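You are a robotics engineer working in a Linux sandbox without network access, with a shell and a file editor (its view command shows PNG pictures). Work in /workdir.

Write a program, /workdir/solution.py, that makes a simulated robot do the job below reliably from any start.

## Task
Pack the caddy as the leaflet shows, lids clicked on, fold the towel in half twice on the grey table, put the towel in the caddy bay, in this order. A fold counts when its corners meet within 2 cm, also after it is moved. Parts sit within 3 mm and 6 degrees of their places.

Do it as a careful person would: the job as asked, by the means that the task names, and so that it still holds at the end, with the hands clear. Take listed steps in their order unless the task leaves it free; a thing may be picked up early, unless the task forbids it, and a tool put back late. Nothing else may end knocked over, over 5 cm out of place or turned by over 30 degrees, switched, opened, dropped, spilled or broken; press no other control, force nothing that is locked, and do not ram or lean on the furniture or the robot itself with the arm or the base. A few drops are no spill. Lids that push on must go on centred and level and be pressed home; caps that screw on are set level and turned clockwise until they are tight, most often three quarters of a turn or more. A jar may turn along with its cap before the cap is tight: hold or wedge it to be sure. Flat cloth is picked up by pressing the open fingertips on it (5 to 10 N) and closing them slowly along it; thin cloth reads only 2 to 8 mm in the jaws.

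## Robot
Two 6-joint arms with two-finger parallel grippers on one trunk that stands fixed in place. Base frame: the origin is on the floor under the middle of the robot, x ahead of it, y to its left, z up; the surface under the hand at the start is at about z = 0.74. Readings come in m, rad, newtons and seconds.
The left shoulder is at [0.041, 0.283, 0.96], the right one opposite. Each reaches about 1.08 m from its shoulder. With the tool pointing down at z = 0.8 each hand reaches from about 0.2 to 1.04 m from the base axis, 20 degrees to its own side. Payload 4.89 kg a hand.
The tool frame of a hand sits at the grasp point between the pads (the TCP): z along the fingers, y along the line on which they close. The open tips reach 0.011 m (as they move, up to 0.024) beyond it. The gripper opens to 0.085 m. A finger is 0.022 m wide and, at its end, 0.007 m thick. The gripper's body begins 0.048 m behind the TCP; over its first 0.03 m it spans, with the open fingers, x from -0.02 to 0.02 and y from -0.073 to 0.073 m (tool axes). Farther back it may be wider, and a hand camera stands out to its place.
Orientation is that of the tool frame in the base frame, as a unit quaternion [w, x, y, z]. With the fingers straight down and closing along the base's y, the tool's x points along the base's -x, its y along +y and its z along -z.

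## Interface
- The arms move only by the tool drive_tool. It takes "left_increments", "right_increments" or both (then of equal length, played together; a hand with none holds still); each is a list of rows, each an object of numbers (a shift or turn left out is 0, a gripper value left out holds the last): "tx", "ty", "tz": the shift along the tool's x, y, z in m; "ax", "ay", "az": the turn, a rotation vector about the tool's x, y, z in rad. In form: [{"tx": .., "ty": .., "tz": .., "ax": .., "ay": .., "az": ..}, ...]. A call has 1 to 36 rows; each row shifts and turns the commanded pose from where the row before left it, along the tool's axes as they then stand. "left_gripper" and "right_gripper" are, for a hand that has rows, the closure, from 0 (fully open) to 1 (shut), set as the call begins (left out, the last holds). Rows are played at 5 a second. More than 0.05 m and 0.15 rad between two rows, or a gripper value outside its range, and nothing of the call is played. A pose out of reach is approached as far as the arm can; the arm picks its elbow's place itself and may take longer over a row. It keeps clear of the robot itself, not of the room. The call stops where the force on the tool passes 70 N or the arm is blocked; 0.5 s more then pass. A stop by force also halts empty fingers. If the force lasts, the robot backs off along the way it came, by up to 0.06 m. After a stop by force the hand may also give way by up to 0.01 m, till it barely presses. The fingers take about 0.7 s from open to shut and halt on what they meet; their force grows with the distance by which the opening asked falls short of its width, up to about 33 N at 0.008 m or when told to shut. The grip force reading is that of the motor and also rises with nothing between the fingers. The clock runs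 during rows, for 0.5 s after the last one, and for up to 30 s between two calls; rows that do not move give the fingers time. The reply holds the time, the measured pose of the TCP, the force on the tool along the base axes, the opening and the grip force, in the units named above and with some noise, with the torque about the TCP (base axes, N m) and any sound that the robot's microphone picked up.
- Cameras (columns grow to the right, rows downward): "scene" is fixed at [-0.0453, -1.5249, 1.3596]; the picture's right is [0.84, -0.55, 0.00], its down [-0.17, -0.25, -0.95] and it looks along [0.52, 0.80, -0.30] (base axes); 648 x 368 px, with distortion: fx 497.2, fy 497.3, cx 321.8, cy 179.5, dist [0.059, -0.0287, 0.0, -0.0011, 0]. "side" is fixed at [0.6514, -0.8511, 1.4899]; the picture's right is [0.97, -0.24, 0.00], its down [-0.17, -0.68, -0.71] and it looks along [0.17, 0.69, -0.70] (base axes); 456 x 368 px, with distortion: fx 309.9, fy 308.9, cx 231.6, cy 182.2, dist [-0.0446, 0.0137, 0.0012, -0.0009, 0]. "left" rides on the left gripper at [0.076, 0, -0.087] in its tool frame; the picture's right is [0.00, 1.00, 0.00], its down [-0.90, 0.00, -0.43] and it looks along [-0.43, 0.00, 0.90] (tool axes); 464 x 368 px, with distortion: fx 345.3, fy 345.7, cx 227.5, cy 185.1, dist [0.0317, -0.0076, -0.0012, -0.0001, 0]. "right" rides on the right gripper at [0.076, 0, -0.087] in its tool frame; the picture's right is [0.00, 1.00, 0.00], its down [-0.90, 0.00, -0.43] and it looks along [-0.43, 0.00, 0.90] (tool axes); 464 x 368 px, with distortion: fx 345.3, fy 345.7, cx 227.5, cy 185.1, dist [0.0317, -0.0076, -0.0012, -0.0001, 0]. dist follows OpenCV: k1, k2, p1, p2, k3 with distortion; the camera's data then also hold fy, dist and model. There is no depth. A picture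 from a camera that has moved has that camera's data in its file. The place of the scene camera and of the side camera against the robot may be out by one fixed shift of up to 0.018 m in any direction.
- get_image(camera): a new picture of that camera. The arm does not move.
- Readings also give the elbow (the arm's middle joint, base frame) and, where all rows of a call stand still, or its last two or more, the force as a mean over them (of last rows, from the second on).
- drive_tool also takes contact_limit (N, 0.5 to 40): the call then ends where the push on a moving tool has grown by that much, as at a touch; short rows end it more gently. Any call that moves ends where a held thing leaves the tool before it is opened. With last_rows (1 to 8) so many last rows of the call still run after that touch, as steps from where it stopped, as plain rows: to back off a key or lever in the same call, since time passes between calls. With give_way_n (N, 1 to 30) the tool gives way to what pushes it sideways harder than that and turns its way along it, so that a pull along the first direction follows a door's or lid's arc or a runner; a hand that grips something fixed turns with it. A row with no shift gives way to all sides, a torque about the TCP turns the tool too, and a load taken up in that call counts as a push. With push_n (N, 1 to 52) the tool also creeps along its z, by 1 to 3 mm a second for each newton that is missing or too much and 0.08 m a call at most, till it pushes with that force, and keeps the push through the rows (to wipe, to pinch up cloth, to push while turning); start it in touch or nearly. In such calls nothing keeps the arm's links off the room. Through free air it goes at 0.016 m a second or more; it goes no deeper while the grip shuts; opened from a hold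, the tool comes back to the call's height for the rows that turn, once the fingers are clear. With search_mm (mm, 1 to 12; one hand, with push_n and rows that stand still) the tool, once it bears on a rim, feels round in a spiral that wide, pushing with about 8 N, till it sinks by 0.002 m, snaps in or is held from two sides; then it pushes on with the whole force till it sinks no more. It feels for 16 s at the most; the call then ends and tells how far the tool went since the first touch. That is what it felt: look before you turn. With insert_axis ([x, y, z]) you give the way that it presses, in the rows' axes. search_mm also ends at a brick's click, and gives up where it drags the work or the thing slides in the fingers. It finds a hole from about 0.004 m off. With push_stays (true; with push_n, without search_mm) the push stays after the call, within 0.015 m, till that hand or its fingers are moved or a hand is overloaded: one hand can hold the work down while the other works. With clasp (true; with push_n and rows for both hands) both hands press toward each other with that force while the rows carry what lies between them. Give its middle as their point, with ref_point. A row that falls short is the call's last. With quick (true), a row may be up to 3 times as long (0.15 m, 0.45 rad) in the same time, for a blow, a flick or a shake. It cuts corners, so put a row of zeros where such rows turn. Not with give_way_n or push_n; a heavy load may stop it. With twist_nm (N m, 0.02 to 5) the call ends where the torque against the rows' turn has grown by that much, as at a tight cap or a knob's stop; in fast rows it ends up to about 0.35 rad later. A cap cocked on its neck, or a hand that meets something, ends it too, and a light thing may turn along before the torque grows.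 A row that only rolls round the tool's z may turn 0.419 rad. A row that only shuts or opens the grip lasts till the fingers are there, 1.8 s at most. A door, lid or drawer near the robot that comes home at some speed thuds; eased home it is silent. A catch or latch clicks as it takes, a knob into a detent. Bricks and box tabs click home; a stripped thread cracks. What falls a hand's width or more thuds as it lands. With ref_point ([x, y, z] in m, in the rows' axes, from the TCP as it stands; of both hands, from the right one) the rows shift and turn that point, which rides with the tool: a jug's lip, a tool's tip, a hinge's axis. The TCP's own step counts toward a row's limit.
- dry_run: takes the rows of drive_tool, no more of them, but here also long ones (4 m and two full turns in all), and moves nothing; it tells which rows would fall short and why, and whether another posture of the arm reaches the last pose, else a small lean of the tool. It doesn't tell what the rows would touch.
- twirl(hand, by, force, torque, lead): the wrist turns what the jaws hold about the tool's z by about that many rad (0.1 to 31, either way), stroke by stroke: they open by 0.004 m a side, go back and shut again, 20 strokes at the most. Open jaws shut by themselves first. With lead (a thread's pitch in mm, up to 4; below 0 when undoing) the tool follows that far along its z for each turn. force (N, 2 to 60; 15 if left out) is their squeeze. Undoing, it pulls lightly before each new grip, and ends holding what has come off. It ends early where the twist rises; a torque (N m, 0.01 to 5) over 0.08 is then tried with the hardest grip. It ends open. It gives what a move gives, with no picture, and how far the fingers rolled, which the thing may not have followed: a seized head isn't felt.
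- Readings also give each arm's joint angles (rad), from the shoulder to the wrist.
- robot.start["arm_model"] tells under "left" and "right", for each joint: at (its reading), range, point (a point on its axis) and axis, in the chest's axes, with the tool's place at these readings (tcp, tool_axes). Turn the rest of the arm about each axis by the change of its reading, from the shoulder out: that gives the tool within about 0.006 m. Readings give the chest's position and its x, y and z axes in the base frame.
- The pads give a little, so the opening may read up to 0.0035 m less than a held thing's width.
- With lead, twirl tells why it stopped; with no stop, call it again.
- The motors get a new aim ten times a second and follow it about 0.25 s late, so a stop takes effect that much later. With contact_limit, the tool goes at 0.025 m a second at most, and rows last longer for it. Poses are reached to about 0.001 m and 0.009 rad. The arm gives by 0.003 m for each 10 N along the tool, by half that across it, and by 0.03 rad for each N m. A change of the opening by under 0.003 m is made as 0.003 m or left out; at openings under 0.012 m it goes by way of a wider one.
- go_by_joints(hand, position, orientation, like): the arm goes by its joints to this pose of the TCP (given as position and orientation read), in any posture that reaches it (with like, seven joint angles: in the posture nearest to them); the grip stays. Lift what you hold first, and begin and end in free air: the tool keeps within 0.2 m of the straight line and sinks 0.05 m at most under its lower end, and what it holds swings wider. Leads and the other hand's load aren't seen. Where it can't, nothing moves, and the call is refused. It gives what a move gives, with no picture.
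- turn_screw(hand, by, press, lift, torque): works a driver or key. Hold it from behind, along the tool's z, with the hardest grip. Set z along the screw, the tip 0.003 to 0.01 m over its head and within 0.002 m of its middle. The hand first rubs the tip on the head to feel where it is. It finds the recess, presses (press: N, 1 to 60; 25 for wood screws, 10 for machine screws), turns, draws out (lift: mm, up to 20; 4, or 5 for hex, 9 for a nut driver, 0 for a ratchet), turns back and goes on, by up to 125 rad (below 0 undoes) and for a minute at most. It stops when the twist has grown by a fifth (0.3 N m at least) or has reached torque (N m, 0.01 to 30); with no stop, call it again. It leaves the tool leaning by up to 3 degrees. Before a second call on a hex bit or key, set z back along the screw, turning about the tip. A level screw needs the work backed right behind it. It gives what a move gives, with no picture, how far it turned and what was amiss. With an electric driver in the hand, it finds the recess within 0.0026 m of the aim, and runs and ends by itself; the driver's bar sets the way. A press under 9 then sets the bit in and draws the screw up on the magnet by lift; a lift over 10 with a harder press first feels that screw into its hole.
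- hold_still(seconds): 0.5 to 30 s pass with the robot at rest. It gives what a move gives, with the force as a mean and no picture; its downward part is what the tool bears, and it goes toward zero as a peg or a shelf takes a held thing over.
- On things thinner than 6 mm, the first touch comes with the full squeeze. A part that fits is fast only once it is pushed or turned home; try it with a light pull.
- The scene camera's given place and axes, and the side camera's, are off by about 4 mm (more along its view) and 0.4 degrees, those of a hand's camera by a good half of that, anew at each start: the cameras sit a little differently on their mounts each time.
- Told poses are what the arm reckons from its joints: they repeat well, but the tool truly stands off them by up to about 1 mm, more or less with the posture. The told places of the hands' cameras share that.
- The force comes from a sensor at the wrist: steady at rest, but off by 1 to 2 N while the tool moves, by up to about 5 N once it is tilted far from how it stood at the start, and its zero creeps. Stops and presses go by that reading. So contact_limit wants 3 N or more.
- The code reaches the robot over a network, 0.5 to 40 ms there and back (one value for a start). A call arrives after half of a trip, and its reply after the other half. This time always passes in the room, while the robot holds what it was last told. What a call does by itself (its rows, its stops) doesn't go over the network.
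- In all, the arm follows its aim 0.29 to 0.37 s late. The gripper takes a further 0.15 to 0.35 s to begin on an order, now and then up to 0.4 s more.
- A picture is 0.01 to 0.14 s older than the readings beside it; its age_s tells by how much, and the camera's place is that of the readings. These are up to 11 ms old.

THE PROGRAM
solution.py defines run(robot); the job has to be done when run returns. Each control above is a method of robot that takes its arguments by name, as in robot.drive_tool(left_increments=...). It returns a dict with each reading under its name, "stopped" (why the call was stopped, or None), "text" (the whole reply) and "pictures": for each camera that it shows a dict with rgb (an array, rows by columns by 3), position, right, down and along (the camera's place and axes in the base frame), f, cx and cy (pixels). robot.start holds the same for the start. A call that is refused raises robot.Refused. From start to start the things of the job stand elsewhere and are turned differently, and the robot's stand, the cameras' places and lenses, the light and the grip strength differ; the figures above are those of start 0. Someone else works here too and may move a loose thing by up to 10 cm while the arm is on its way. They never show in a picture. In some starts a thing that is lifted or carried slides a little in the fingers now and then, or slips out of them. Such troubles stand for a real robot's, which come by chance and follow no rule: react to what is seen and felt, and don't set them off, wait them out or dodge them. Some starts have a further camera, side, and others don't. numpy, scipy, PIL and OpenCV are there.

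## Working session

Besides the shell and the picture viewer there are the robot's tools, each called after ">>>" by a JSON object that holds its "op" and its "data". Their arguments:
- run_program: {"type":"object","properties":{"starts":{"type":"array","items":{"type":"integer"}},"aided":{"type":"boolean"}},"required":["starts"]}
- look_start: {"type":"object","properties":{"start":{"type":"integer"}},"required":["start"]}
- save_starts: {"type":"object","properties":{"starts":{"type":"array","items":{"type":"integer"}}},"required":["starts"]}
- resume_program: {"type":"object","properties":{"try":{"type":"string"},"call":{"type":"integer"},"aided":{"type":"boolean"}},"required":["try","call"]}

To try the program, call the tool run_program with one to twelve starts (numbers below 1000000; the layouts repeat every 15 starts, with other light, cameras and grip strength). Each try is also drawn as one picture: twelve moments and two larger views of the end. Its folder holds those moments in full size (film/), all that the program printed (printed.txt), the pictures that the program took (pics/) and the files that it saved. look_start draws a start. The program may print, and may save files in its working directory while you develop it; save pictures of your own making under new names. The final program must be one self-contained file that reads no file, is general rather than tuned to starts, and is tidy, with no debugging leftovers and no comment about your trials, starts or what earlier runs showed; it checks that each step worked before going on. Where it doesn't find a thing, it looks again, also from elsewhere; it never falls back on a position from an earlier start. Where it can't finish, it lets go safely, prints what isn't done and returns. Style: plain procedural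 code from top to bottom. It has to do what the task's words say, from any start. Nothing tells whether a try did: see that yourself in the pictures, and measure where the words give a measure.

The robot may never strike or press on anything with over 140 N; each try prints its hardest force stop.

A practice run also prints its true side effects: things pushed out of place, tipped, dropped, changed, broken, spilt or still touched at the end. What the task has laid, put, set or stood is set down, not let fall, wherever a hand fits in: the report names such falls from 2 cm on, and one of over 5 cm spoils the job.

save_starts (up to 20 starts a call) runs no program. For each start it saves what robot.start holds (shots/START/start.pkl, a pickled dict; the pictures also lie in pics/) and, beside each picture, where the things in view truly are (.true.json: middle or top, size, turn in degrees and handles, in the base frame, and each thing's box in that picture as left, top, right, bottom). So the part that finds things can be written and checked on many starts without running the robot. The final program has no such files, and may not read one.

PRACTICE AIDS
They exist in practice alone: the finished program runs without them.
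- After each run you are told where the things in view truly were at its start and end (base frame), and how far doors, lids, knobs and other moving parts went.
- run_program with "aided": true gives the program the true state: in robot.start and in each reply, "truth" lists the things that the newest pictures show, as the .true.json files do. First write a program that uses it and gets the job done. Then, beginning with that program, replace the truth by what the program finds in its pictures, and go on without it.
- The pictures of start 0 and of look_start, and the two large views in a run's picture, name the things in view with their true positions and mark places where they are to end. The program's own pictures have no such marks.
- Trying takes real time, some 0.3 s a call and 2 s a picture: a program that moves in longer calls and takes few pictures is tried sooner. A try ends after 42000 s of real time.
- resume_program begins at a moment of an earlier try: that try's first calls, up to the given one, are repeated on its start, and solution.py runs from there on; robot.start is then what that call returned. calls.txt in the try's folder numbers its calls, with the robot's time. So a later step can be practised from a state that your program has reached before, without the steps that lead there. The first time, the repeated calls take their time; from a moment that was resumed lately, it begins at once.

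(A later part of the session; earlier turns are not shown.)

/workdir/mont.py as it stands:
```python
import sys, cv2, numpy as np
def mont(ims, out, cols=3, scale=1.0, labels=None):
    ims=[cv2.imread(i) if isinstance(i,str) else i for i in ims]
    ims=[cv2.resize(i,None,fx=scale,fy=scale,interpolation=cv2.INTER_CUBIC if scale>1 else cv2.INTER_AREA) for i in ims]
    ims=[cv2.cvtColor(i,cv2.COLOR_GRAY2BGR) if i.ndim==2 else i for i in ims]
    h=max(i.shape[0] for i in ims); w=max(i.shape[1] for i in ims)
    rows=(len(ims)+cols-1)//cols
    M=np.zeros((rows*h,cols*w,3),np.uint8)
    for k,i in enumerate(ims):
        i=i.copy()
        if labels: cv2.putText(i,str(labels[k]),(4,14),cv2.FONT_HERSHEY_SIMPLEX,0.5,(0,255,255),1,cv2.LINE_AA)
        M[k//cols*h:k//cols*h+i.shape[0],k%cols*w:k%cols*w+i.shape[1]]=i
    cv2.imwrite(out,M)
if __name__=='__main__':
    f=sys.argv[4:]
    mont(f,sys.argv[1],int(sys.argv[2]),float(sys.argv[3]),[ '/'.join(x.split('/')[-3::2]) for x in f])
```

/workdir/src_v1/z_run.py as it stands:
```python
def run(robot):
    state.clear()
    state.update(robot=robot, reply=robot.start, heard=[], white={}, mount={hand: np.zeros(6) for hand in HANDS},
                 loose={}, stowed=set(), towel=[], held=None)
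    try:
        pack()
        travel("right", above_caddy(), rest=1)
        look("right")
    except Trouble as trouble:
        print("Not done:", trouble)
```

```bash
cd /workdir && cat src/d2_rescue.py
```

```text
# ---------------------------------------------------------------- finding what has fallen

def ridges_of(kind):
    """Points along the edges of a thing's hull, each with the normals of the two faces that meet there."""
    hull, ridges = ConvexHull(corners_of(kind)), []
    spacing = np.ptp(hull.points, axis=0).max() / 6
    for face, (corners, neighbours) in enumerate(zip(hull.simplices, hull.neighbors)):
        for k, other in enumerate(neighbours):
            normals = hull.equations[[face, other], :3]
            if face < other and normals[0] @ normals[1] < 0.999:
                a, b = hull.points[np.delete(corners, k)]
                count = int(length(b - a) / spacing + 0.6)
                ridges += [(a + (b - a) * (step + 0.5) / count, *normals) for step in range(count)]
    return np.moveaxis(np.array(ridges), 1, 0)


def looks_like(view, thing):
    """The masks of what surely has a thing's colour, and of what may have it."""
    if thing[1] in COLOURS:
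        return painted(view, thing[1]), painted(view, thing[1], True)
    _, saturation, value = cv2.split(view["hsv"])
    plain = (saturation < 0.25) & (view["clear"] > 0)
    light = value / np.percentile(value[plain], 60)
    if thing == DIVIDER:
        return plain & (light > 1.2), plain & (light > 0.45)
    return plain & (light < 0.6), (light < 0.92) & (painted(view, "blue") == 0)


def past_known(view):
    """The view without the bottles and dividers that are known to stand in it."""
    divider = corners_of("divider") * (1.04, 1.8, 1.03) + (0.0, 0.0, CADDY_FLOOR + DIVIDER_HEIGHT / 2)
    return past(past_bottles(view), [placed(place, divider) for place in state["racked"] + filled_slots()])


def outline_match(views, ridges, lies, blur):
    """For each lie, the share of the outline that has the thing's colour inside and another one outside."""
    points, *normals = ridges
    scores, counts = np.zeros((2, len(lies)))
    for view in views:
        eyes = ((camera(view)[0] - lies[:, :3, 3])[:, None] @ lies[:, :3, :3])[:, 0]
        first, second = (eyes @ normal.T - (points * normal).sum(1) for normal in normals)
        which, ridge = np.nonzero(first * second < 0)
        outward = unit(normals[0][ridge] * np.abs(second[which, ridge, None])
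                       + normals[1][ridge] * np.abs(first[which, ridge, None]))
        sides = []
        for way in (-blur, blur):
            spots = np.einsum("nij,nj->ni", lies[which, :3, :3], points[ridge] + way * outward) + lies[which, :3, 3]
            columns, rows = np.clip(project(view, spots) + 0.5, 0, np.subtract(view["size"], 1)).astype(int).T
            sides.append(view["looks"][rows, columns])
        inner, outer = sides
        match = inner[:, 3] * np.maximum(np.tanh(length(inner[:, :3] - outer[:, :3]) / 0.3)
                                         * (1 - 0.3 * outer[:, 3]), 0.1)
        shown = inner[:, 4] * outer[:, 4]
        scores += np.bincount(which, match * shown + 0.03 * (1 - shown), len(lies))
        counts += np.bincount(which, shown + 0.1 * (1 - shown), len(lies))
    return scores / counts


def likely_middles(views, thing, around, reach, random):
    """Points around a spot of the table, drawn where the views agree on a thing's colour and nothing known stands."""
    grid = table_grid(0.008).reshape(-1, 2)
    grid = grid[(length(grid - around[:2]) < reach) & ~under_leaflet(grid) & (grid[:, 0] > state["edge"])]
    blocks = obstacles(thing)
    tops = np.where(beside(blocks, grid) < 0.045, blocks[:, 6], TABLE).max(1)
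    tops += corners_of(thing[0]).max() + 0.005
    points = np.concatenate([np.c_[grid, np.full(len(grid), z)][z < tops] for z in TABLE + np.arange(0.002, 0.2, 0.01)])
    points = points[np.all((beside(blocks, points) > 0.006) | (points[:, 2:] > blocks[:, 6]), axis=1)]
    votes, shown = np.zeros((2, len(points)))
    for view in views:
        columns, rows = np.clip(project(view, points), 0, np.subtract(view["size"], 1)).astype(int).T
        pixels = np.moveaxis(np.indices(view["size"]), 0, -1).swapaxes(0, 1)
        clear = view["clear"] * ~under_leaflet(on_level(view, pixels, TABLE), 0.004)
        near = disc_mean(looks_like(view, thing)[0] * clear, 12)
        votes += (np.minimum(6 * near, 0.9 + 0.1 * near) * clear)[rows, columns]
        shown += clear[rows, columns]
    weights = (votes / (shown + 0.7)) ** 12 + 1e-30
    return random.choice(points, 30000, p=weights / weights.sum())


def top_signs(views, thing, lie):
    """How plainly the views show what marks a thing's top: a spout, a display or two bevelled corners."""
    if thing[0] == "bottle":
        return 0.0
    marks = {"lid": [(0.0, 0.0, 0.011)], "divider": [(-0.027, 0.0, 0.033), (0.027, 0.0, 0.033)],
             "stopwatch": [(DISPLAY_X + x, y, 0.01) for x in (-0.006, 0.006) for y in (-0.01, 0.0, 0.01)]}[thing[0]]
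    signs = 0.0
    for view in views:
        facing = unit(camera(view)[0] - lie[:3, 3]) @ lie[:3, :3]
        looks = sample(view["looks"], project(view, lying_points(lie, np.array([(0.0, 0.0, 0.0), *marks]))))
        if thing == DIVIDER:
            signs += abs(facing[1]) * (np.minimum(length(looks[1:, :3] - looks[0, :3]), 0.4) - 0.2) @ looks[1:, 4]
        elif facing[2] > 0.2:
            signs += 0.6 - looks[1:, 3].mean()
    return signs


def best_lie(views, thing, around, reach):
    """Search for the lie whose outline fits the views best; gives it and how well it fits."""
    random, ridges = np.random.default_rng(0), ridges_of(thing[0])
    views = [past_known(view) for view in views]
    for view in views:
        colours = np.log(cv2.GaussianBlur(view["rgb"], (0, 0), 0.8) + 8)
        view["looks"] = np.dstack([colours, looks_like(view, thing)[1], view["clear"]]).astype(np.float32)

    def scores_of(lies, blur):
        free = (lies[:, 2, :3] @ corners_of(thing[0]).T).min(1) + lies[:, 2, 3] > TABLE - 0.002 - blur
        return free * np.concatenate([outline_match(views, ridges, part, blur)
                                      for part in np.array_split(lies, len(lies) // 1000 + 1)])

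    middles = likely_middles(views, thing, around, reach, random)
    lies = lie_of(Rotation.from_quat(random.normal(size=(len(middles), 4))).as_matrix(), middles)
    scores = scores_of(lies, 0.007)
    for count, blur in ((400, 0.006), (150, 0.0045), (60, 0.003), (20, 0.002), (6, 0.0015), (3, 0.0012)):
        lies = lies[np.argsort(-scores)[:count]]
        if count <= 20:
            lies = np.array([max(lie, lie @ UPSIDE_DOWN, key=lambda way: top_signs(views, thing, way)) for lie in lies])
        tries = max(10, 1200 // count)
        for _ in range(5):
            trials = np.repeat(lies, tries, 0)
            sizes = blur * (np.arange(len(trials)) % tries > 0)[:, None] * random.uniform(0.2, 1.0, (len(trials), 1))
            turns, shifts = random.normal(size=(2, len(trials), 3)) * sizes
            trials = lie_of(Rotation.from_rotvec(35 * turns).as_matrix() @ trials[:, :3, :3], trials[:, :3, 3] + shifts)
            table = scores_of(trials, blur).reshape(count, tries)
            lies, scores = trials[np.arange(count) * tries + table.argmax(1)], table.max(1)
    return lies[np.argmax(scores)], scores.max()


def at_rest(thing, lie):
    """A lie put flat or on the ground if it nearly is, and for a round thing with its y axis level."""
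    lie, corners = lie.copy(), corners_of(thing[0])
    thin = np.argmin(corners.max(0))
    if thing[0] != "bottle" and lie[2, 3] < ground(lie[:, 3]) + corners[:, thin].max() + 0.006:
        lie[:3, :3] = Rotation.align_vectors((0.0, 0.0, lie[2, thin]), lie[:3, thin])[0].as_matrix() @ lie[:3, :3]
    elif thing[0] in ("bottle", "lid"):
        lie[:3, 1] = unit(np.cross((0.0, 0.0, 1.0), lie[:3, 2]))
        lie[:3, 0] = np.cross(lie[:3, 1], lie[:3, 2])
    gap = lying_points(lie, corners)[:, 2].min() - ground(lie[:, 3])
    lie[2, 3] -= gap * (gap < 0.006)
    return lie


def seen_upright(views, thing, lie):
    """The place of a bottle or the stopwatch if it is also seen to stand as usual about where its lie is."""
    places = []
    if thing[0] == "bottle":
        places = [find_round(views, *thing)]
    elif thing == WATCH and lie[2, 3] < ground(lie[:, 3]) + WATCH_HEIGHT:
        places = [find_watch(view, ground(lie[:, 3])) for view in views[1::2]]
    return next((place for place in places if place is not None and length(place[:2] - lie[:2, 3]) < 0.008), None)


def find_fallen(thing):
    """How a thing lies, seen from five sides: where it was lost, or else where the lookouts show it."""
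    point = state["fallen"].setdefault(thing, state["loose"].get(thing))
    state["loose"].pop(thing, None)
    make_way("right")
    for _ in range(4):
        if point is None:
            reach = {"divider": 0.2, "stopwatch": 0.35}.get(thing[0], 1.0)
            point = best_lie([view_from(pose) for pose in lookouts()[1:5]], thing, slot(0.0), reach)[0][:3, 3]
        sides = [tips_at((*point[:2], TABLE + 0.03), yaw * DEGREE, tilt * DEGREE, FULL_OPENING)
                 for yaw, tilt in ((-90, 20), (-60, -10), (0, 22), (60, -10), (90, 20))]
        views = [view_from(backed(pose, 0.21)) for pose in sides]
        lie, score = best_lie(views, thing, point, 0.12)
        place = seen_upright(views, thing, lie)
        if place is not None:
            return upright_lie(thing, place)
        note("lie", thing, round(score, 2), lie[:3, 3], "axes", lie[:3, 2], lie[:3, 1])
        if score > 0.54 and length(lie[:2, 3] - point[:2]) < 0.05:
            state["fallen"][thing] = lie[:3, 3]
            return at_rest(thing, lie)
        point = lie[:3, 3] if score > 0.54 else None
    state["fallen"][thing] = None
    raise Trouble(f"can't find the {name_of(thing)}")


# ---------------------------------------------------------------- picking up what has fallen

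def holds_on(kind):
    """Where the fingers can close on a thing: a point, a line and a width in its own frame, and the tips' depth."""
    x, y, z = np.eye(3)
    around = [np.array([*heading(angle * DEGREE), 0.0]) for angle in range(10, 180, 20)]
    if kind == "bottle":
        heights = ((0.066, NECK), (0.038, 0.056), (0.015, 0.052), (-0.015, 0.056), (-0.05, 0.056))
        return [(height * z, line, width, 0.008) for height, width in heights for line in around]
    if kind == "lid":
        return [(0 * z, line, LID_WIDTH, depth) for line in around for depth in (0.009, 0.004)]
    if kind == "stopwatch":
        holds = [(0.008 * x, y, WATCH_WIDTH), (0 * x, z, WATCH_HEIGHT), (0 * x, x, WATCH_LENGTH)]
        return [(*hold, depth) for hold in holds for depth in (0.007, 0.002)]
    return [((DIVIDER_HEIGHT / 2 - DIVIDER_GRIP) * z, y, 0.003, 0.0), (0 * z, y, 0.003, -0.016),
            (0 * z, y, 0.003, -0.026), (-0.005 * z, x, 0.063, 0.0015), (0 * z, z, DIVIDER_HEIGHT, 0.0015)]


def grasps_on(thing, lie):
    """The poses, openings and widths that grip a lying thing with the fingers off the ground and the palm off it."""
    half = np.abs(corners_of(thing[0])).max(0)
    for point, line, width, depth in holds_on(thing[0]):
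        opening = min(width + 0.014, FULL_OPENING)
        first = unit(np.cross(line, (0.0, 0.0, 1.0) if line[2] == 0 else (1.0, 0.0, 0.0)))
        ways = Rotation.from_rotvec(np.outer(np.arange(0, 360, 10) * DEGREE, line)).apply(first)
        for way in ways[(ways @ lie[2, :3] < 0.1) & (ways @ point < 0.008 * (length(point) < 0.01) + 1e-6)]:
            for closing in (line, -line):
                axes = lie[:3, :3] @ np.array([np.cross(closing, way), closing, way]).T
                pose = pose_from(lying_points(lie, point + (depth - tip_reach(width)) * way), axes)
                balls = hand_balls(width)
                points = pose[:3] + balls[:, :3] @ axes.T
                apart = length(np.maximum(np.abs((points - lie[:3, 3]) @ lie[:3, :3]) - half, 0.0)) - balls[:, 3]
                sunk = 0.0035 - off_table(points[-8:] - (0, 0, ground(pose) - TABLE)).min()
                if apart[:6].min() > 0 and sunk < 0.0025:
                    yield raised(pose, max(sunk, 0.0)), opening, width


def fits_slot(hand, grip, width):
    """Whether a divider can go into the row in this grip."""
    tips = lying_points(np.linalg.inv(grip), np.array([0.0, 0.0, tip_reach(width)]))
    return (hand == "right" and width < 0.01 and length(tips - (0.0, 0.0, DIVIDER_HEIGHT / 2 - DIVIDER_GRIP)) < 0.0005
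            and -11 * DEGREE < tilt_in(grip) < 41 * DEGREE)


def free_grasps(thing, grasps):
    """Those grasps for which a hand has the reach and the room, each with that hand and what it has to spare."""
    blocks = obstacles(thing)
    for pose, opening, width in grasps:
        for hand in ["right"] if thing == DIVIDER else HANDS:
            spare = min(spare_reach(hand, way) for way in (pose, backed(pose, 0.045), raised(pose, 0.05)))
            if spare > 0.005 and abs(pose[5]) < 170 * DEGREE:
                room = min(clearance(blocks, hand, backed(pose, back), opening) for back in (0.0, 0.025, 0.05))
                if room > 0.0005:
                    yield hand, pose, opening, width, spare, room


def plan_rescue(thing, lie):
    """The hand, pose, opening and width of the free grasp that brings a fallen thing nearest to upright, or None."""
    plans = []
    for hand, pose, opening, width, spare, room in free_grasps(thing, grasps_on(thing, lie)):
        grip, tilt = in_tool(pose, lie), length(pose[3:5])
        direct = thing == DIVIDER and fits_slot(hand, grip, width)
        if direct or tilt < 70 * DEGREE:
            low, off = lowering(thing, grip, opening)
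            topples = max(0.0, off - (3 if thing[0] == "bottle" else 45) * DEGREE)
            turns = abs(tilt_in(grip)) - 4.0 if direct else off + 4 * topples + length(low[3:5])
            cost = (turns + tilt + 0.25 * abs(pose[5] - outward_yaw(hand, pose)) + 0.2 * (hand == "left")
                    + 40 * max(0.0, 0.016 - spare) + 80 * max(0.0, 0.01 - room) + 0.5 * (width > 0.0635)
                    + 30 * (thing[0] != "bottle") * (grip[2, 3] - tip_reach(width))
                    + sum(length(pose - failed) < 0.3 for failed in state["failed"]))
            plans.append((cost, hand, pose, opening, width))
    return min(plans, key=lambda plan: plan[0])[1:] if plans else None


def plan_drag(thing, lie):
    """The shortest free way along the ground to where a thing can be gripped; else a way toward open space."""
    blocks, corners = obstacles(thing), lying_points(lie, corners_of(thing[0]))
    grasps = [grasp for grasp in grasps_on(thing, lie) if length(grasp[0][3:5]) < 25 * DEGREE]
    grasps, ways = grasps[::len(grasps) // 16 + 1], []
    for far, angle in product((0.02, 0.04, 0.06, 0.09, 0.12), range(0, 360, 20)):
        shift = np.array([*(far * heading(angle * DEGREE)), 0.0])
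        gaps = np.array([beside(blocks, corners + share * shift).min(1) for share in np.linspace(0.0, 1.0, 9)])
        if gaps[1:].min() > min(gaps[0].min(), 0.0) - 0.002 and (corners + shift)[:, 0].min() > state["edge"]:
            moved = [(shifted(pose, shift), *rest) for pose, *rest in grasps]
            rooms = [grasp[-1] for grasp in free_grasps(thing, moved)]
            if max(rooms, default=0.0) > 0.005:
                return shift
            ways.append((np.minimum(gaps[-1], 0.03).mean() - 0.1 * abs(lie[0, 3] + shift[0] - 0.78), shift))
    return max(ways, key=lambda way: way[0], default=(0.0, np.array([-0.02, 0.0, 0.0])))[1]


def drag(thing, lie):
    """Slide a thing that can't be gripped where it lies, with the shut fingers on its top."""
    blocks, shift, hand = obstacles(thing), plan_drag(thing, lie), "right" if lie[1, 3] < 0.1 else "left"
    poses = [cloth_pose(hand, lie[:, 3], lie[2, 3] - TABLE, yaw * DEGREE, opening=0.0) for yaw in range(-90, 91, 30)]
    pose = max(poses, key=lambda pose: min(clearance(blocks, hand, shifted(raised(pose, 0.01), way), 0.0)
                                           for way in (0 * shift, shift)))
    make_way(hand)
    travel(hand, raised(pose, 0.08), opening=0.0, rest=3)
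    if feel(hand, raised(pose, -0.004), 4.0):
        follow({hand: [shifted(pose_of(hand), shift)]}, step=0.005, push_n=4)
        state["fallen"][thing] = lie[:3, 3] + shift


def seize(thing, lie, plan):
    hand, grasp, opening, width = plan
    note("seize", plan, "off", lowering(thing, in_tool(grasp, lie), opening))
    make_way(hand)
    state["failed"].append(grasp)
    travel(hand, backed(grasp, 0.045), opening=opening, rest=1)
    take_hold(hand, thing, lie, grasp, opening, width)
    state["failed"].clear()


def stand_up(thing):
    """Find a bottle, a lid or the stopwatch, however it lies, and see to it that it stands upright."""
    for _ in range(5):
        lie = find_fallen(thing)
        if lie[2, 2] > np.cos(8 * DEGREE) and lie[2, 3] < ground(lie[:, 3]) + MIDDLE[thing[0]] + 0.005:
            del state["fallen"][thing]
            state["loose"][thing] = np.array([*lie[:2, 3], bearing(lie[:, 0]) * (thing == WATCH)])
            return
        plan = plan_rescue(thing, lie)
        if plan:
            seize(thing, lie, plan)
            put_down()
        else:
            drag(thing, lie)
    raise Trouble(f"can't stand the {name_of(thing)} up")


def straightened(lie):
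    """A leaning divider's lie once the fingers have swung it toward plumb about its upper edge."""
    corners, normal = lying_points(lie, corners_of("divider")), lie[:3, 1]
    top = corners[corners[:, 2] > corners[:, 2].max() - 0.01].mean(0)
    turn = Rotation.from_rotvec(np.clip(np.arcsin(normal[2]), -0.4, 0.4) * unit(np.cross((0.0, 0.0, 1.0), normal)))
    return lie_of(turn.as_matrix() @ lie[:3, :3], top + turn.apply(lie[:3, 3] - top))


def recover_divider():
    """Take a stray divider so that it can go into the row; False if those in the rack have to go first."""
    if not state["loose"]:
        locate([])
    for _ in range(6):
        lie = find_fallen(DIVIDER)
        plan = plan_rescue(DIVIDER, lie)
        if not plan and abs(lie[2, 1]) < 0.7:
            lie = straightened(lie)
            plan = plan_rescue(DIVIDER, lie)
        if plan:
            seize(DIVIDER, lie, plan)
            if fits_slot(*(state["held"][key] for key in ("hand", "grip", "width"))):
                return True
            put_down()
        elif state["racked"]:
            return False
        else:
            drag(DIVIDER, lie)
    raise Trouble("can't get a good grip on a stray divider")
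```

View /workdir/runs/033_start152/film.png

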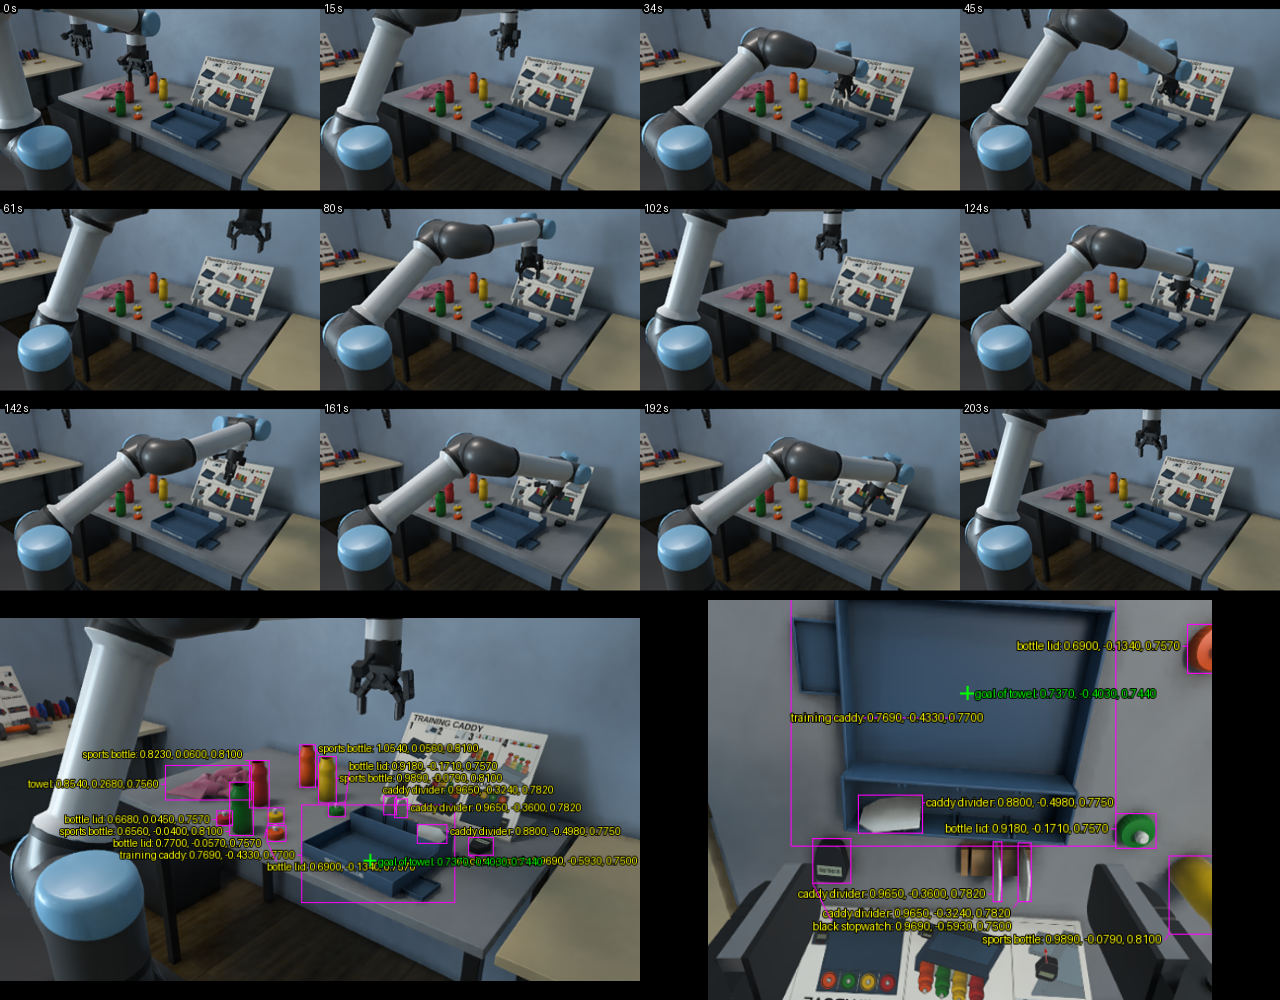

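```bash
cd /workdir && P=runs/033_start152/pics; python3 mont.py v/m152.png 4 0.9 $P/040_right.png $P/051_right.png $P/054_right.png $P/056_right.png $P/059_right.png $P/061_right.png $P/064_right.png $P/066_right.png $P/075_right.png $P/084_right.png $P/107_right.png $P/130_right.png; grep -n "def take_hold" -A45 src/*.py | cut -d- -f3- | head -80; grep -n "def obstacles" -A40 src/*.py | cut -d- -f3- | head -60; cat $P/056_right.json
```

```text
src/d_pack.py:365:def take_hold(hand, thing, lie, grasp, opening, width):
    """Come up to a thing from close by and grip it."""
    move(hand, backed(grasp, 0.035), opening=opening)
    if feel(hand, grasp, 5.0, 0.005) and length((pose_of(hand) - grasp)[:3]) > 0.003:
        move(hand, backed(grasp, 0.045))
        raise Trouble(f"the fingers met something at the {name_of(thing)}")
    settle(hand, grasp)
    set_jaws(hand, width - 0.008)
    if not grips(hand, width):
        set_jaws(hand, opening)
        move(hand, backed(grasp, 0.045))
        raise Trouble(f"missed the {name_of(thing)}")
    grip = in_tool(grasp, lie)
    corners = lying_points(grip, corners_of(thing[0]))
    load = np.vstack([corners, (corners + grip[:3, 3]) / 2])[::1 + (len(corners) > 20)]
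    state["held"] = {"hand": hand, "thing": thing, "width": width, "opening": opening, "grip": grip,
                     "tilt": tilt_in(grip), "load": np.c_[load, np.full(len(load), 0.003)]}


def upright_lie(thing, place):
    return lie_of(Rotation.from_euler("z", place[2]).as_matrix(), (*place[:2], ground(place) + MIDDLE[thing[0]]))


def close_on(hand, thing, place, yaw, tilt, opening=None):
    """Grip a thing that stands at a place."""
    grasp, usual, width = grasp_for(thing, place, yaw, tilt)
    take_hold(hand, thing, upright_lie(thing, place), grasp, opening or usual, width)
    state["held"]["turn"] = wrapped(yaw - place[2])


def make_way(hand):
    """Take the other hand out of this one's way."""
    other = HANDS[hand == "left"]
    if length((pose_of(other) - overview_pose(other))[:3]) > 0.01:
        travel(other, overview_pose(other))


def pick(thing):
    """Grasp a thing; True if it can go into the caddy in that grip."""
    for _ in range(4):
        _, hand, yaw, tilt, direct = plan_grasp(thing)
        if hand is None:
            raise Trouble(f"the {name_of(thing)} is out of reach")
        make_way(hand)
        travel(hand, backed(grasp_for(thing, state["loose"][thing], yaw, tilt)[0], 0.045), opening=0.08, rest=1)
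        place = sight(look(hand), thing)
src/d_pack.py:12:def obstacles(without=None):
    """What stands on the table, as rounded upright blocks: x, y, heading, half sides, rounding, top."""
    caddy, rack, leaflet = state["caddy"], state["rack"], state["leaflet"]
    parts = [(-0.0945, 0.0, 0.002, 0.1375, BAY_TOP), (0.0, 0.136, 0.096, 0.002, BAY_TOP),
             (0.0, -0.136, 0.096, 0.002, BAY_TOP), (*POCKET, 0.039, 0.03, TABLE + 0.0125)]
    for side in (-1, 1):
        parts += [(ROW_X + side * 0.034, 0.0, 0.002, 0.1375, ROW_TOP), (ROW_X, side * 0.136, 0.0355, 0.002, ROW_TOP)]
    blocks = [(*placed(caddy, part[:2]), caddy[2], *part[2:4], 0.0, part[4]) for part in parts]
    blocks += [(*place, 0.028, 0.0015, 0.0, CADDY_FLOOR + DIVIDER_HEIGHT) for place in state["racked"] + filled_slots()]
    blocks.append((*rack, 0.02, 0.047, 0.0, RACK_TOP))
    blocks += [(*placed(leaflet, (0.1 + behind, 0.0)), leaflet[2], 0.1, 0.25, 0.0, TABLE + height)
               for behind, height in ((0.0, 0.03), (0.02, 0.1), (0.05, 0.3))]
    blocks += [(*place, *SIZES[thing[0]][:3], ground(place) + SIZES[thing[0]][3])
               for thing, place in state["loose"].items() if thing != without]
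    for kind, colour in state["stowed"]:
        if kind in ("bottle", "lid"):
            radius, top = (0.028, CADDY_FLOOR + BOTTLE_HEIGHT) if kind == "bottle" else (0.02, LID_SEAT + SPOUT_TOP)
            blocks.append((*compartment(colour), 0.0, 0.0, radius, top))
    blocks += [(*point, 0.0, 0.0, 0.0, 0.02, TABLE + 0.05) for point in state["towel"]]
    return np.array(blocks)


def beside(blocks, points):
    """How far each point is from each block, seen from above."""
    offsets = points[..., None, :2] - blocks[:, :2]
    sides = np.stack([(offsets * heading(blocks[:, 2] + turn).T).sum(-1) for turn in (0.0, np.pi / 2)], -1)
    return length(np.maximum(np.abs(sides) - blocks[:, 3:5], 0.0)) - blocks[:, 5]


def off_table(points):
    """How far points are above the table or before its edge."""
    return np.maximum(points[:, 2] - TABLE, state["edge"] - points[:, 0])


def hand_balls(opening):
    """The hand as balls (x, y, z, radius) in the tool frame; the last eight are the fingertips."""
    tip = tip_reach(opening)
    balls = [(0.0, 0.0, -0.09, 0.042), (0.0, 0.0, -0.14, 0.045), (0.0, 0.0, -0.19, 0.05), (0.0, 0.0, -0.242, 0.06),
             (0.082, 0.0, -0.095, 0.028), (0.045, 0.0, -0.115, 0.02)]
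    for side in (-1, 1):
        balls += [(0.0, side * 0.05, -0.063, 0.023), (0.0, side * (opening / 4 + 0.031), -0.036, 0.017),
{"position": [0.8601, -0.304, 1.0301], "right": [1.0, -0.0001, -0.0052], "down": [0.0036, -0.7034, 0.7108], "along": [-0.0037, -0.7108, -0.7034], "f": 345.3, "cx": 227.5, "cy": 185.1, "fy": 345.7, "dist": [0.0317, -0.0076, -0.0012, -0.0001, 0], "model": "radial", "age_s": 0.125}
```

View /workdir/v/m152.png

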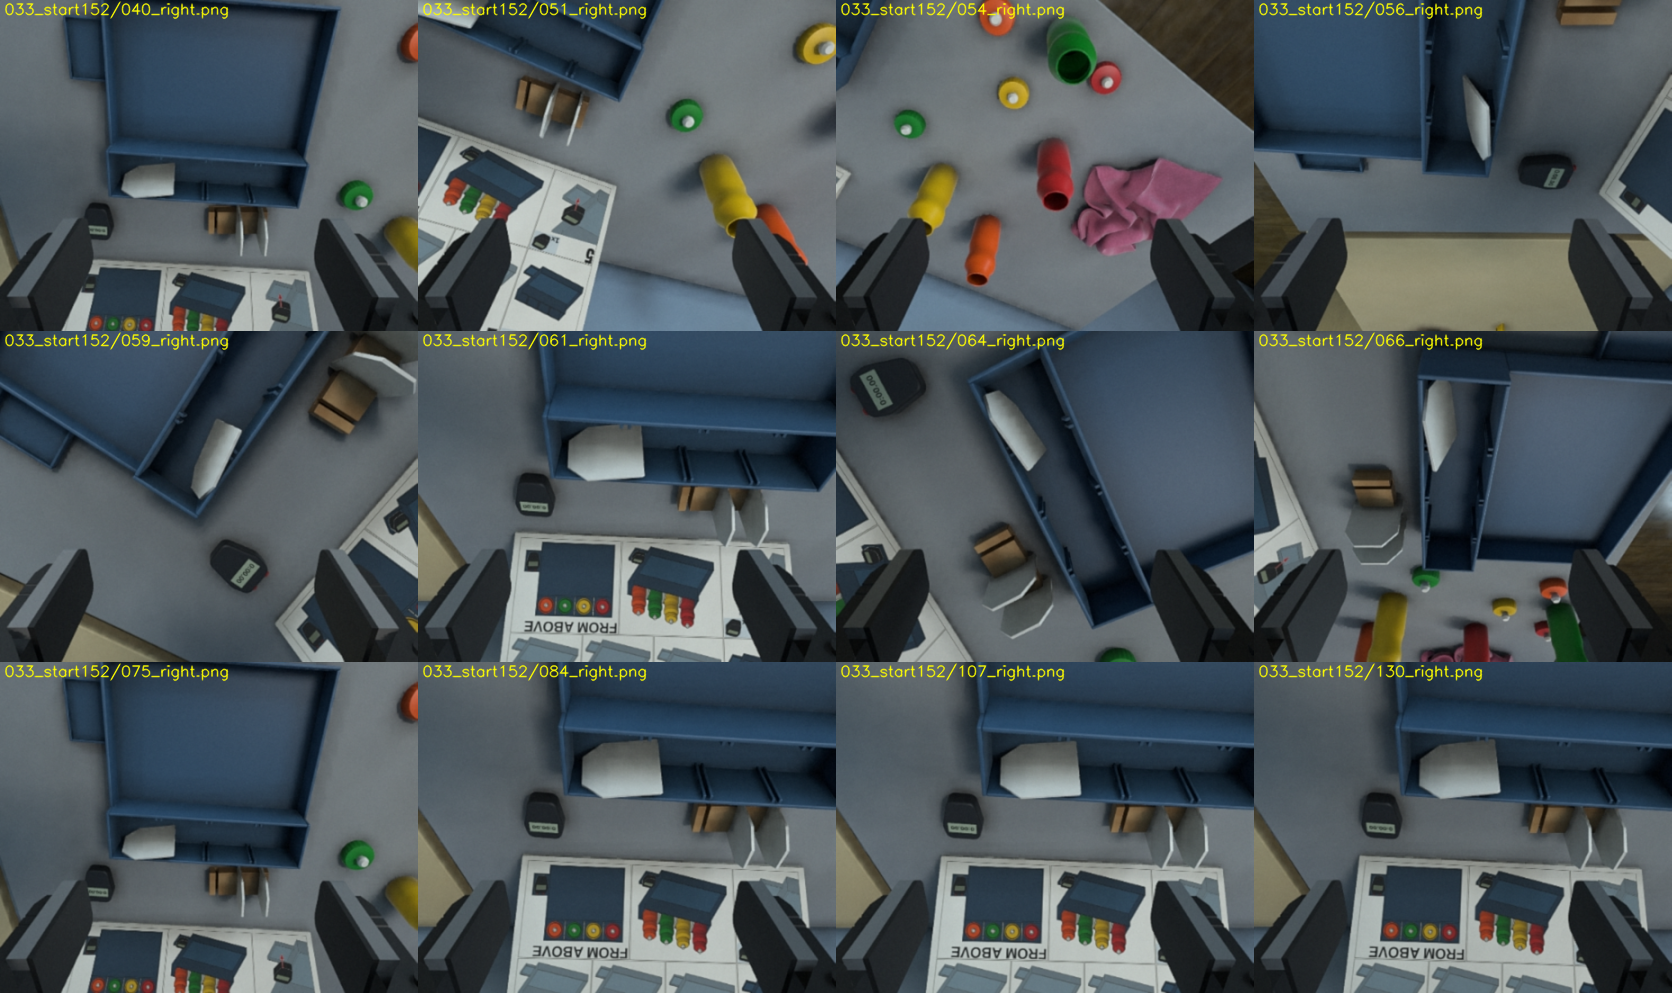

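```bash
cd /workdir && cat src/d3_steps.py src/z_run.py
```

```text
# ---------------------------------------------------------------- packing

def insert_divider(y):
    """Fill the slot at this y of the caddy's row."""
    state["racked"] = racked_dividers()
    if len(state["racked"] + state["filled"]) < 3 and DIVIDER not in state["fallen"]:
        state["rack"] = search_for("rack", find_rack)
        state["racked"] = racked_dividers()
    while True:
        stray = len(state["racked"] + state["filled"]) < 3 and recover_divider()
        if stray or pick_divider(state["racked"].pop(0)):
            break
    if stray:
        carry(holding_divider(slot(y), 0.088))
    move("right", holding_divider(slot(y), 0.088), holding_divider(slot(y), 0.072), step=0.025, rest=1)
    track_caddy(look("right"))
    if (lower_divider(slot(y), ROW_TOP) > 0.0015 or stray) and not press_divider(slot(y)):
        state["fallen"][DIVIDER] = slot(y)
        raise Trouble("the divider doesn't go home")
    state["filled"].append(y)


def stow_next(things):
    """Stow one of the things: one that has fallen, or else one that is easy to grasp and near the table's edge."""
    things = [thing for thing in things if thing not in state["stowed"]]
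    fallen = [thing for thing in things if thing in state["fallen"]]
    seen = [] if fallen or not things else locate(things)
    if things and not seen:
        seen = (fallen or things)[:1]
        stand_up(seen[0])
    if seen:
        kind, colour = min(seen, key=lambda thing: plan_grasp(thing)[0] + 60 * state["loose"][thing][0])
        if kind == "bottle":
            stow_bottle(colour)
        elif kind == "lid":
            click_lid(colour)
        else:
            stow_watch()


def let_go():
    """Put whatever a hand holds down in a safe place."""
    held = state["held"]
    try:
        if held and "groove" in held:
            move("right", at_height(pose_of("right"), holding_divider(held["groove"], 0.088)[2]),
                 within_reach("right", holding_divider(held["groove"], 0.088), 0.004), step=0.025)
            lower_divider(held["groove"], RACK_TOP)
        elif held and held["thing"] in state["stowed"]:
            release()
        elif held:
            put_down()
    except Trouble:
        if state["held"]:
            feel(held["hand"], at_height(pose_of(held["hand"]), TABLE + 0.02), 4.0)
            release()
            state["fallen"][held["thing"]] = tips_of(held["hand"])


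def attempt(step, *arguments, tries=5):
    for _ in range(tries):
        try:
            return step(*arguments)
        except Trouble as trouble:
            print("Trying again:", trouble)
            let_go()
            travel("left", overview_pose("left"))
            refind_caddy()
    raise Trouble("gave up after several tries")


def take_stock():
    """Find the caddy and the rack, and read the order of the bottles off the leaflet."""
    move_hands({hand: [at_height(pose_of(hand), 1.1), overview_pose(hand)] for hand in HANDS},
               openings=dict.fromkeys(HANDS, FULL_OPENING))
    state["caddy"] = search_for("caddy", find_caddy)
    attempt(calibrate)
    behind = pose_at((*placed(state["caddy"], (0.12, 0.02)), 1.05), 0.0, 15 * DEGREE)
    state["rack"] = search_for("rack", find_rack, [behind])
    reading_pose = pose_at((*placed(state["rack"], (-0.08, -0.06)), 1.03), 0.0, 30 * DEGREE)
    state["order"] = search_for("plan on the leaflet", read_leaflet,
                                [reading_pose, shifted(reading_pose, (0.04, -0.06, 0.0))])
    state["leaflet"] = search_for("leaflet", find_leaflet, [reading_pose, behind])


def pack_dividers():
    for y in (-PITCH, 0.0, PITCH):
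        attempt(insert_divider, y)
    state["racked"] = []


def pack_bottles():
    for _ in BOTTLES:
        attempt(stow_next, BOTTLES)


def pack_lids():
    for _ in LIDS:
        attempt(stow_next, LIDS)
    attempt(centre_bottles)


def pack_watch():
    attempt(stow_next, [WATCH])




# ---------------------------------------------------------------- the job

def stand_clear():
    move_hands({hand: [over(hand, 0.3)] for hand in HANDS}, step=0.02)


def run(robot):
    state.clear()
    state.update(robot=robot, reply=robot.start, heard="", white={}, mount={hand: np.zeros(6) for hand in HANDS},
                 racked=[], failed=[], filled=[], fallen={}, loose={}, stowed=set(), mouth={}, towel=[], held=None,
                 pinching=set())
    steps = [(take_stock, "finding the caddy and reading the leaflet"), (pack_dividers, "putting in the dividers"),
             (pack_bottles, "putting in the bottles"), (pack_lids, "clicking the lids on"),
             (pack_watch, "putting in the stopwatch"), (fold_and_stow, "folding the towel and laying it in the bay")]
    try:
        while steps:
            steps[0][0]()
            steps.pop(0)
    except Trouble as trouble:
        print("Stopped:", trouble)
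        print("Not done:", "; ".join(name for _, name in steps))
        for step in (let_go, lay_off, stand_clear):
            with suppress(Trouble):
                step()
```

```bash
cd /workdir && cat fake.py | head -60; grep -n "def look\b" -A40 src/*.py | cut -d- -f3- | head -70; grep -n "def hand_balls" -A40 src/d_pack.py | cut -d- -f2-; sed -n 25,62p src/a_head.py; cat cases.py | head -40
```

```text
# kinematic stand-in: catches coding errors and reach problems offline (no physics, no real pictures)
import json,sys,time,pickle
import numpy as np
src=open('/workdir/noted.py').read()
exec(src); np.set_printoptions(precision=3,suppress=True,linewidth=200)
note=lambda *a:None
LOG=[]
class Fake:
    Refused=KeyError
    def __init__(s):
        s.p={'left':np.array([.58,.21,1.06]),'right':np.array([.68,-.38,1.04])}; s.R={h:POINTING_DOWN.copy() for h in HANDS}; s.o={h:.085 for h in HANDS}; s.t=0; s.start=s.rep()
    def rep(s):
        r={'text':'heard: snap','stopped':None,'t':s.t}
        for h in HANDS:
            x,y,z,w=Rotation.from_matrix(s.R[h]).as_quat(); r.update({h+'_position':s.p[h].copy(),h+'_orientation':[w,x,y,z],h+'_opening':s.o[h],h+'_force':[0,0,0]})
        return r
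    def drive_tool(s,**k):
        n=0
        for h in HANDS:
            if h+'_gripper' in k:
                s.o[h]=.085*(1-k[h+'_gripper'])
                if len(k[h+'_increments'])==1 and s.o[h]<.06 and round(s.o[h]+.008,4) in (NECK,BOTTLE_WIDTH,LID_WIDTH,WATCH_LENGTH,WATCH_WIDTH): s.o[h]+=.008
                if s.o[h]<.002: s.o[h]=.009 if sys._getframe(4).f_code.co_name=="stow_towel" else .0058
            rows=k.get(h+'_increments',[]); n=max(n,len(rows))
            for r in rows:
                d=np.array([r.get(a,0) for a in('tx','ty','tz')]); a=np.array([r.get(a,0) for a in('ax','ay','az')])
                assert length(d)<=.05 and length(a)<=.15,(d,a)
                s.p[h]=s.p[h]+s.R[h]@d; s.R[h]=s.R[h]@Rotation.from_rotvec(a).as_matrix()
                state['reply']=s.rep(); pose=pose_of(h); LOG.append((h,pose,state['held'] and state['held']['thing']))
                if spare_reach(h,pose)<0: print('  out of reach',h,pose,spare_reach(h,pose),sys._getframe(4).f_code.co_name)
        s.t+=n*.2+.5
        return s.rep()
def layout(s):
    T=json.load(open(f'/workdir/shots/{s}/pics/000_scene.true.json'))['things']; g=lambda n:[x for x in T if x['name']==n]
    b=g('caddy bay')[0]; robot=Fake(); state.clear()
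    state.update(robot=robot,reply=robot.start,heard='',held=None,mouth={},order=list(COLOURS),caddy=np.array([*b['top'][:2],np.radians(b['yaw']+90)]),rack=np.array([*g('caddy divider')[1]['centre'][:2],0]),stowed=set(),loose={},racked=[],filled=[-.068,0,.068],fallen={},edge=.595)
    state.update(failed=[],leaflet=np.array([state['rack'][0]+.085,state['rack'][1]-.075,0]))
    tw=g('towel')[0]; cs=np.array(tw['corners'])[:,:2]; state['towel']=np.concatenate([np.linspace(a,b,8) for a,b in zip(cs,np.roll(cs,1,0))]); state['tw']=tw; state['bay0']=np.array(b['top'][:2])
    for k,n in(('bottle','sports bottle'),('lid','bottle lid')):
        for c,x in zip(COLOURS,g(n)): state['loose'][k,c]=np.array([*x['centre'][:2],0])
    w=g('black stopwatch')[0]; state['loose'][WATCH]=np.array([*w['centre'][:2],wrapped(np.radians(w['yaw']+90))])
src/c_vision.py:32:def look(hand):
    picture = state["robot"].get_image(camera=hand)["pictures"][hand]
    return make_view(picture, hand, pose_of(hand), float(reading(hand, "opening")))


def camera(view):
    """Position and axes of the view's camera, put right by what is known of its mount."""
    mount = state["mount"][view["hand"]]
    return view["position"] + mount[:3] @ view["axes"], Rotation.from_rotvec(mount[3:]).as_matrix() @ view["axes"]


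def project(view, points):
    position, axes = camera(view)
    seen = (np.asarray(points, float) - position) @ (view["lens"] @ axes).T
    return seen[..., :2] / np.maximum(seen[..., 2:], 0.01)


def on_level(view, pixels, z):
    """Where the lines of sight through pixels meet the level plane at height z."""
    position, axes = camera(view)
    pixels = np.asarray(pixels, float)
    sight = np.concatenate([pixels, np.ones_like(pixels[..., :1])], -1) @ np.linalg.inv(view["lens"] @ axes).T
    return (position + sight * (z - position[2]) / np.minimum(sight[..., 2:], -1e-6))[..., :2]


def sample(image, pixels):
    pixels = np.asarray(pixels, np.float32)
    flat = pixels.reshape(-1, pixels.shape[-2], 2)
    values = cv2.remap(image.astype(np.float32), flat[..., 0], flat[..., 1], cv2.INTER_LINEAR)
    return values.reshape(pixels.shape[:-1] + image.shape[2:])


def plan_grid(middle, half_x, half_y, cell):
    """Table points as a picture: x grows with the row and y with the column."""
    xs, ys = (np.arange(-half, half, cell) for half in (half_x, half_y))
    return np.stack(np.meshgrid(xs + middle[0], ys + middle[1], indexing="ij"), -1)


def plan_view(view, image, grid, z):
    return sample(image, project(view, np.dstack([grid, np.full(grid.shape[:2], z)])))

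46:def hand_balls(opening):
    """The hand as balls (x, y, z, radius) in the tool frame; the last eight are the fingertips."""
    tip = tip_reach(opening)
    balls = [(0.0, 0.0, -0.09, 0.042), (0.0, 0.0, -0.14, 0.045), (0.0, 0.0, -0.19, 0.05), (0.0, 0.0, -0.242, 0.06),
             (0.082, 0.0, -0.095, 0.028), (0.045, 0.0, -0.115, 0.02)]
    for side in (-1, 1):
        balls += [(0.0, side * 0.05, -0.063, 0.023), (0.0, side * (opening / 4 + 0.031), -0.036, 0.017),
                  (0.0, side * (opening / 2 + 0.01), tip - 0.032, 0.013)]
    balls += [(x, side * (opening / 2 + 0.0035), tip - z, 0.005) for side in (-1, 1) for x in (-0.007, 0.007)
              for z in (0.004, 0.016)]
    return np.array(balls)


def clearance(blocks, hand, pose, opening):
    """The least room between the hand with its wrist and the things or the table."""
    balls = hand_balls(opening)
    points = np.vstack([wrist_joints(hand, pose)[1:], pose[:3] + balls[:, :3] @ tool_axes(pose).T])
    radii = np.array([0.06, 0.06, *balls[:, 3]])
    level, above = beside(blocks, points), points[:, 2:] - blocks[:, 6]
    apart = np.where((level > 0) & (above > 0), np.hypot(level, above), np.maximum(level, above)).min(1)
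    return min((apart - radii).min(), (off_table(points) - radii)[:-8].min())


def least_heights(poses, margin):
    """How high the TCP has to be at each pose to pass over everything, also if the load sags in the fingers."""
    held = state["held"]
    blocks, own = obstacles(held["thing"]), hand_balls(held["width"])[:-4]
    blocks, balls = blocks[beside(blocks, poses).min(0) < 0.25], np.vstack([own, held["load"]])
    offsets = balls[:, :3] @ np.swapaxes(tool_axes(poses), 1, 2)
    near = beside(blocks, poses[:, None, :3] + offsets) < balls[:, 3:] + margin
    under = np.r_[own[:, 3] - 0.015, np.zeros(len(held["load"]))] - offsets[..., 2]
    return (np.where(near, blocks[:, 6] + 0.03, 0.0).max(-1, initial=TABLE + 0.021) + under).max(-1)


def grips(hand, width):
    """Whether the fingers have halted on something of this width."""
    return max(width - 0.006, 0.0005) < reading(hand, "opening") < width + 0.006


def carry(goal):
    """Take what a hand holds to a pose: low over the table, and round the things rather than over them."""

# The arms and grippers.
PAN_AXIS = {"left": np.array([0.06, 0.42, 0.96]), "right": np.array([0.06, -0.42, 0.96])}
INWARD = {"left": -0.134, "right": 0.134}
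ARM, WRIST, TOOL = 0.817, 0.1, 0.242
FULL_OPENING = 0.085
POINTING_DOWN = np.diag([-1.0, 1.0, -1.0])
UPSIDE_DOWN = np.diag([1.0, -1.0, -1.0, 1.0])

# The caddy, from the middle of its bay: x toward the bottle row, y to the left.
CADDY_FLOOR = TABLE + 0.004
ROW_X, ROW_TOP, PITCH = 0.1286, TABLE + 0.06, 0.068
POCKET = (-0.0253, -0.1635)
BAY_TOP = TABLE + 0.04
RACK_TOP = TABLE + 0.022

# The parts.
DIVIDER_HEIGHT, DIVIDER_GRIP = 0.076, 0.024
BOTTLE_HEIGHT, BOTTLE_WIDTH, NECK = 0.14, 0.056, 0.041
LID_WIDTH, LID_HEIGHT, SPOUT_TOP = 0.047, 0.017, 0.034
LID_SEAT = CADDY_FLOOR + BOTTLE_HEIGHT - 0.012
WATCH_LENGTH, WATCH_WIDTH, WATCH_HEIGHT, DISPLAY_X = 0.064, 0.049, 0.02, 0.0103
COLOURS = ("red", "yellow", "green", "orange")
TOWEL_LENGTH, TOWEL_WIDTH, LAYER = 0.414, 0.274, 0.005
DIAGONAL = np.hypot(TOWEL_LENGTH, TOWEL_WIDTH)
WATCH, DIVIDER = ("stopwatch", "black"), ("divider", "grey")
BOTTLES, LIDS = ([(kind, colour) for colour in COLOURS] for kind in ("bottle", "lid"))

# The grip on the towel's faces where its hem overhangs the table.
LEVEL = 68 * DEGREE
ROLLS = {"left": -np.pi / 2, "right": np.pi / 2}
OVERHANG, HEM_DEPTH, HEM_INSET, AJAR = 0.019, 0.026, 0.034, 0.028
BITE = 0.038

# The room that the parts take: half sides, rounding and height.
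SIZES = {"bottle": (0.0, 0.0, 0.028, BOTTLE_HEIGHT), "lid": (0.0, 0.0, 0.024, SPOUT_TOP),
         "stopwatch": (0.014, 0.006, 0.018, WATCH_HEIGHT)}
MIDDLE = {"bottle": BOTTLE_HEIGHT / 2, "lid": LID_HEIGHT / 2, "stopwatch": WATCH_HEIGHT / 2}
import glob,pickle
def cases():
    C={}
    for f in sorted(glob.glob('/workdir/runs/017_start*/*_right_c[lo][oa]*.pkl')):
        st=pickle.load(open(f,'rb'))[3]; k=(f.split('/')[-2][-2:],st['case'][0],tuple(st['case'][1]['centre']))
        C.setdefault(k,{'coarse':[],'close':[],'truth':st['case'][1]})[f.split('_')[-1][:-4]].append(f)
    return C
```

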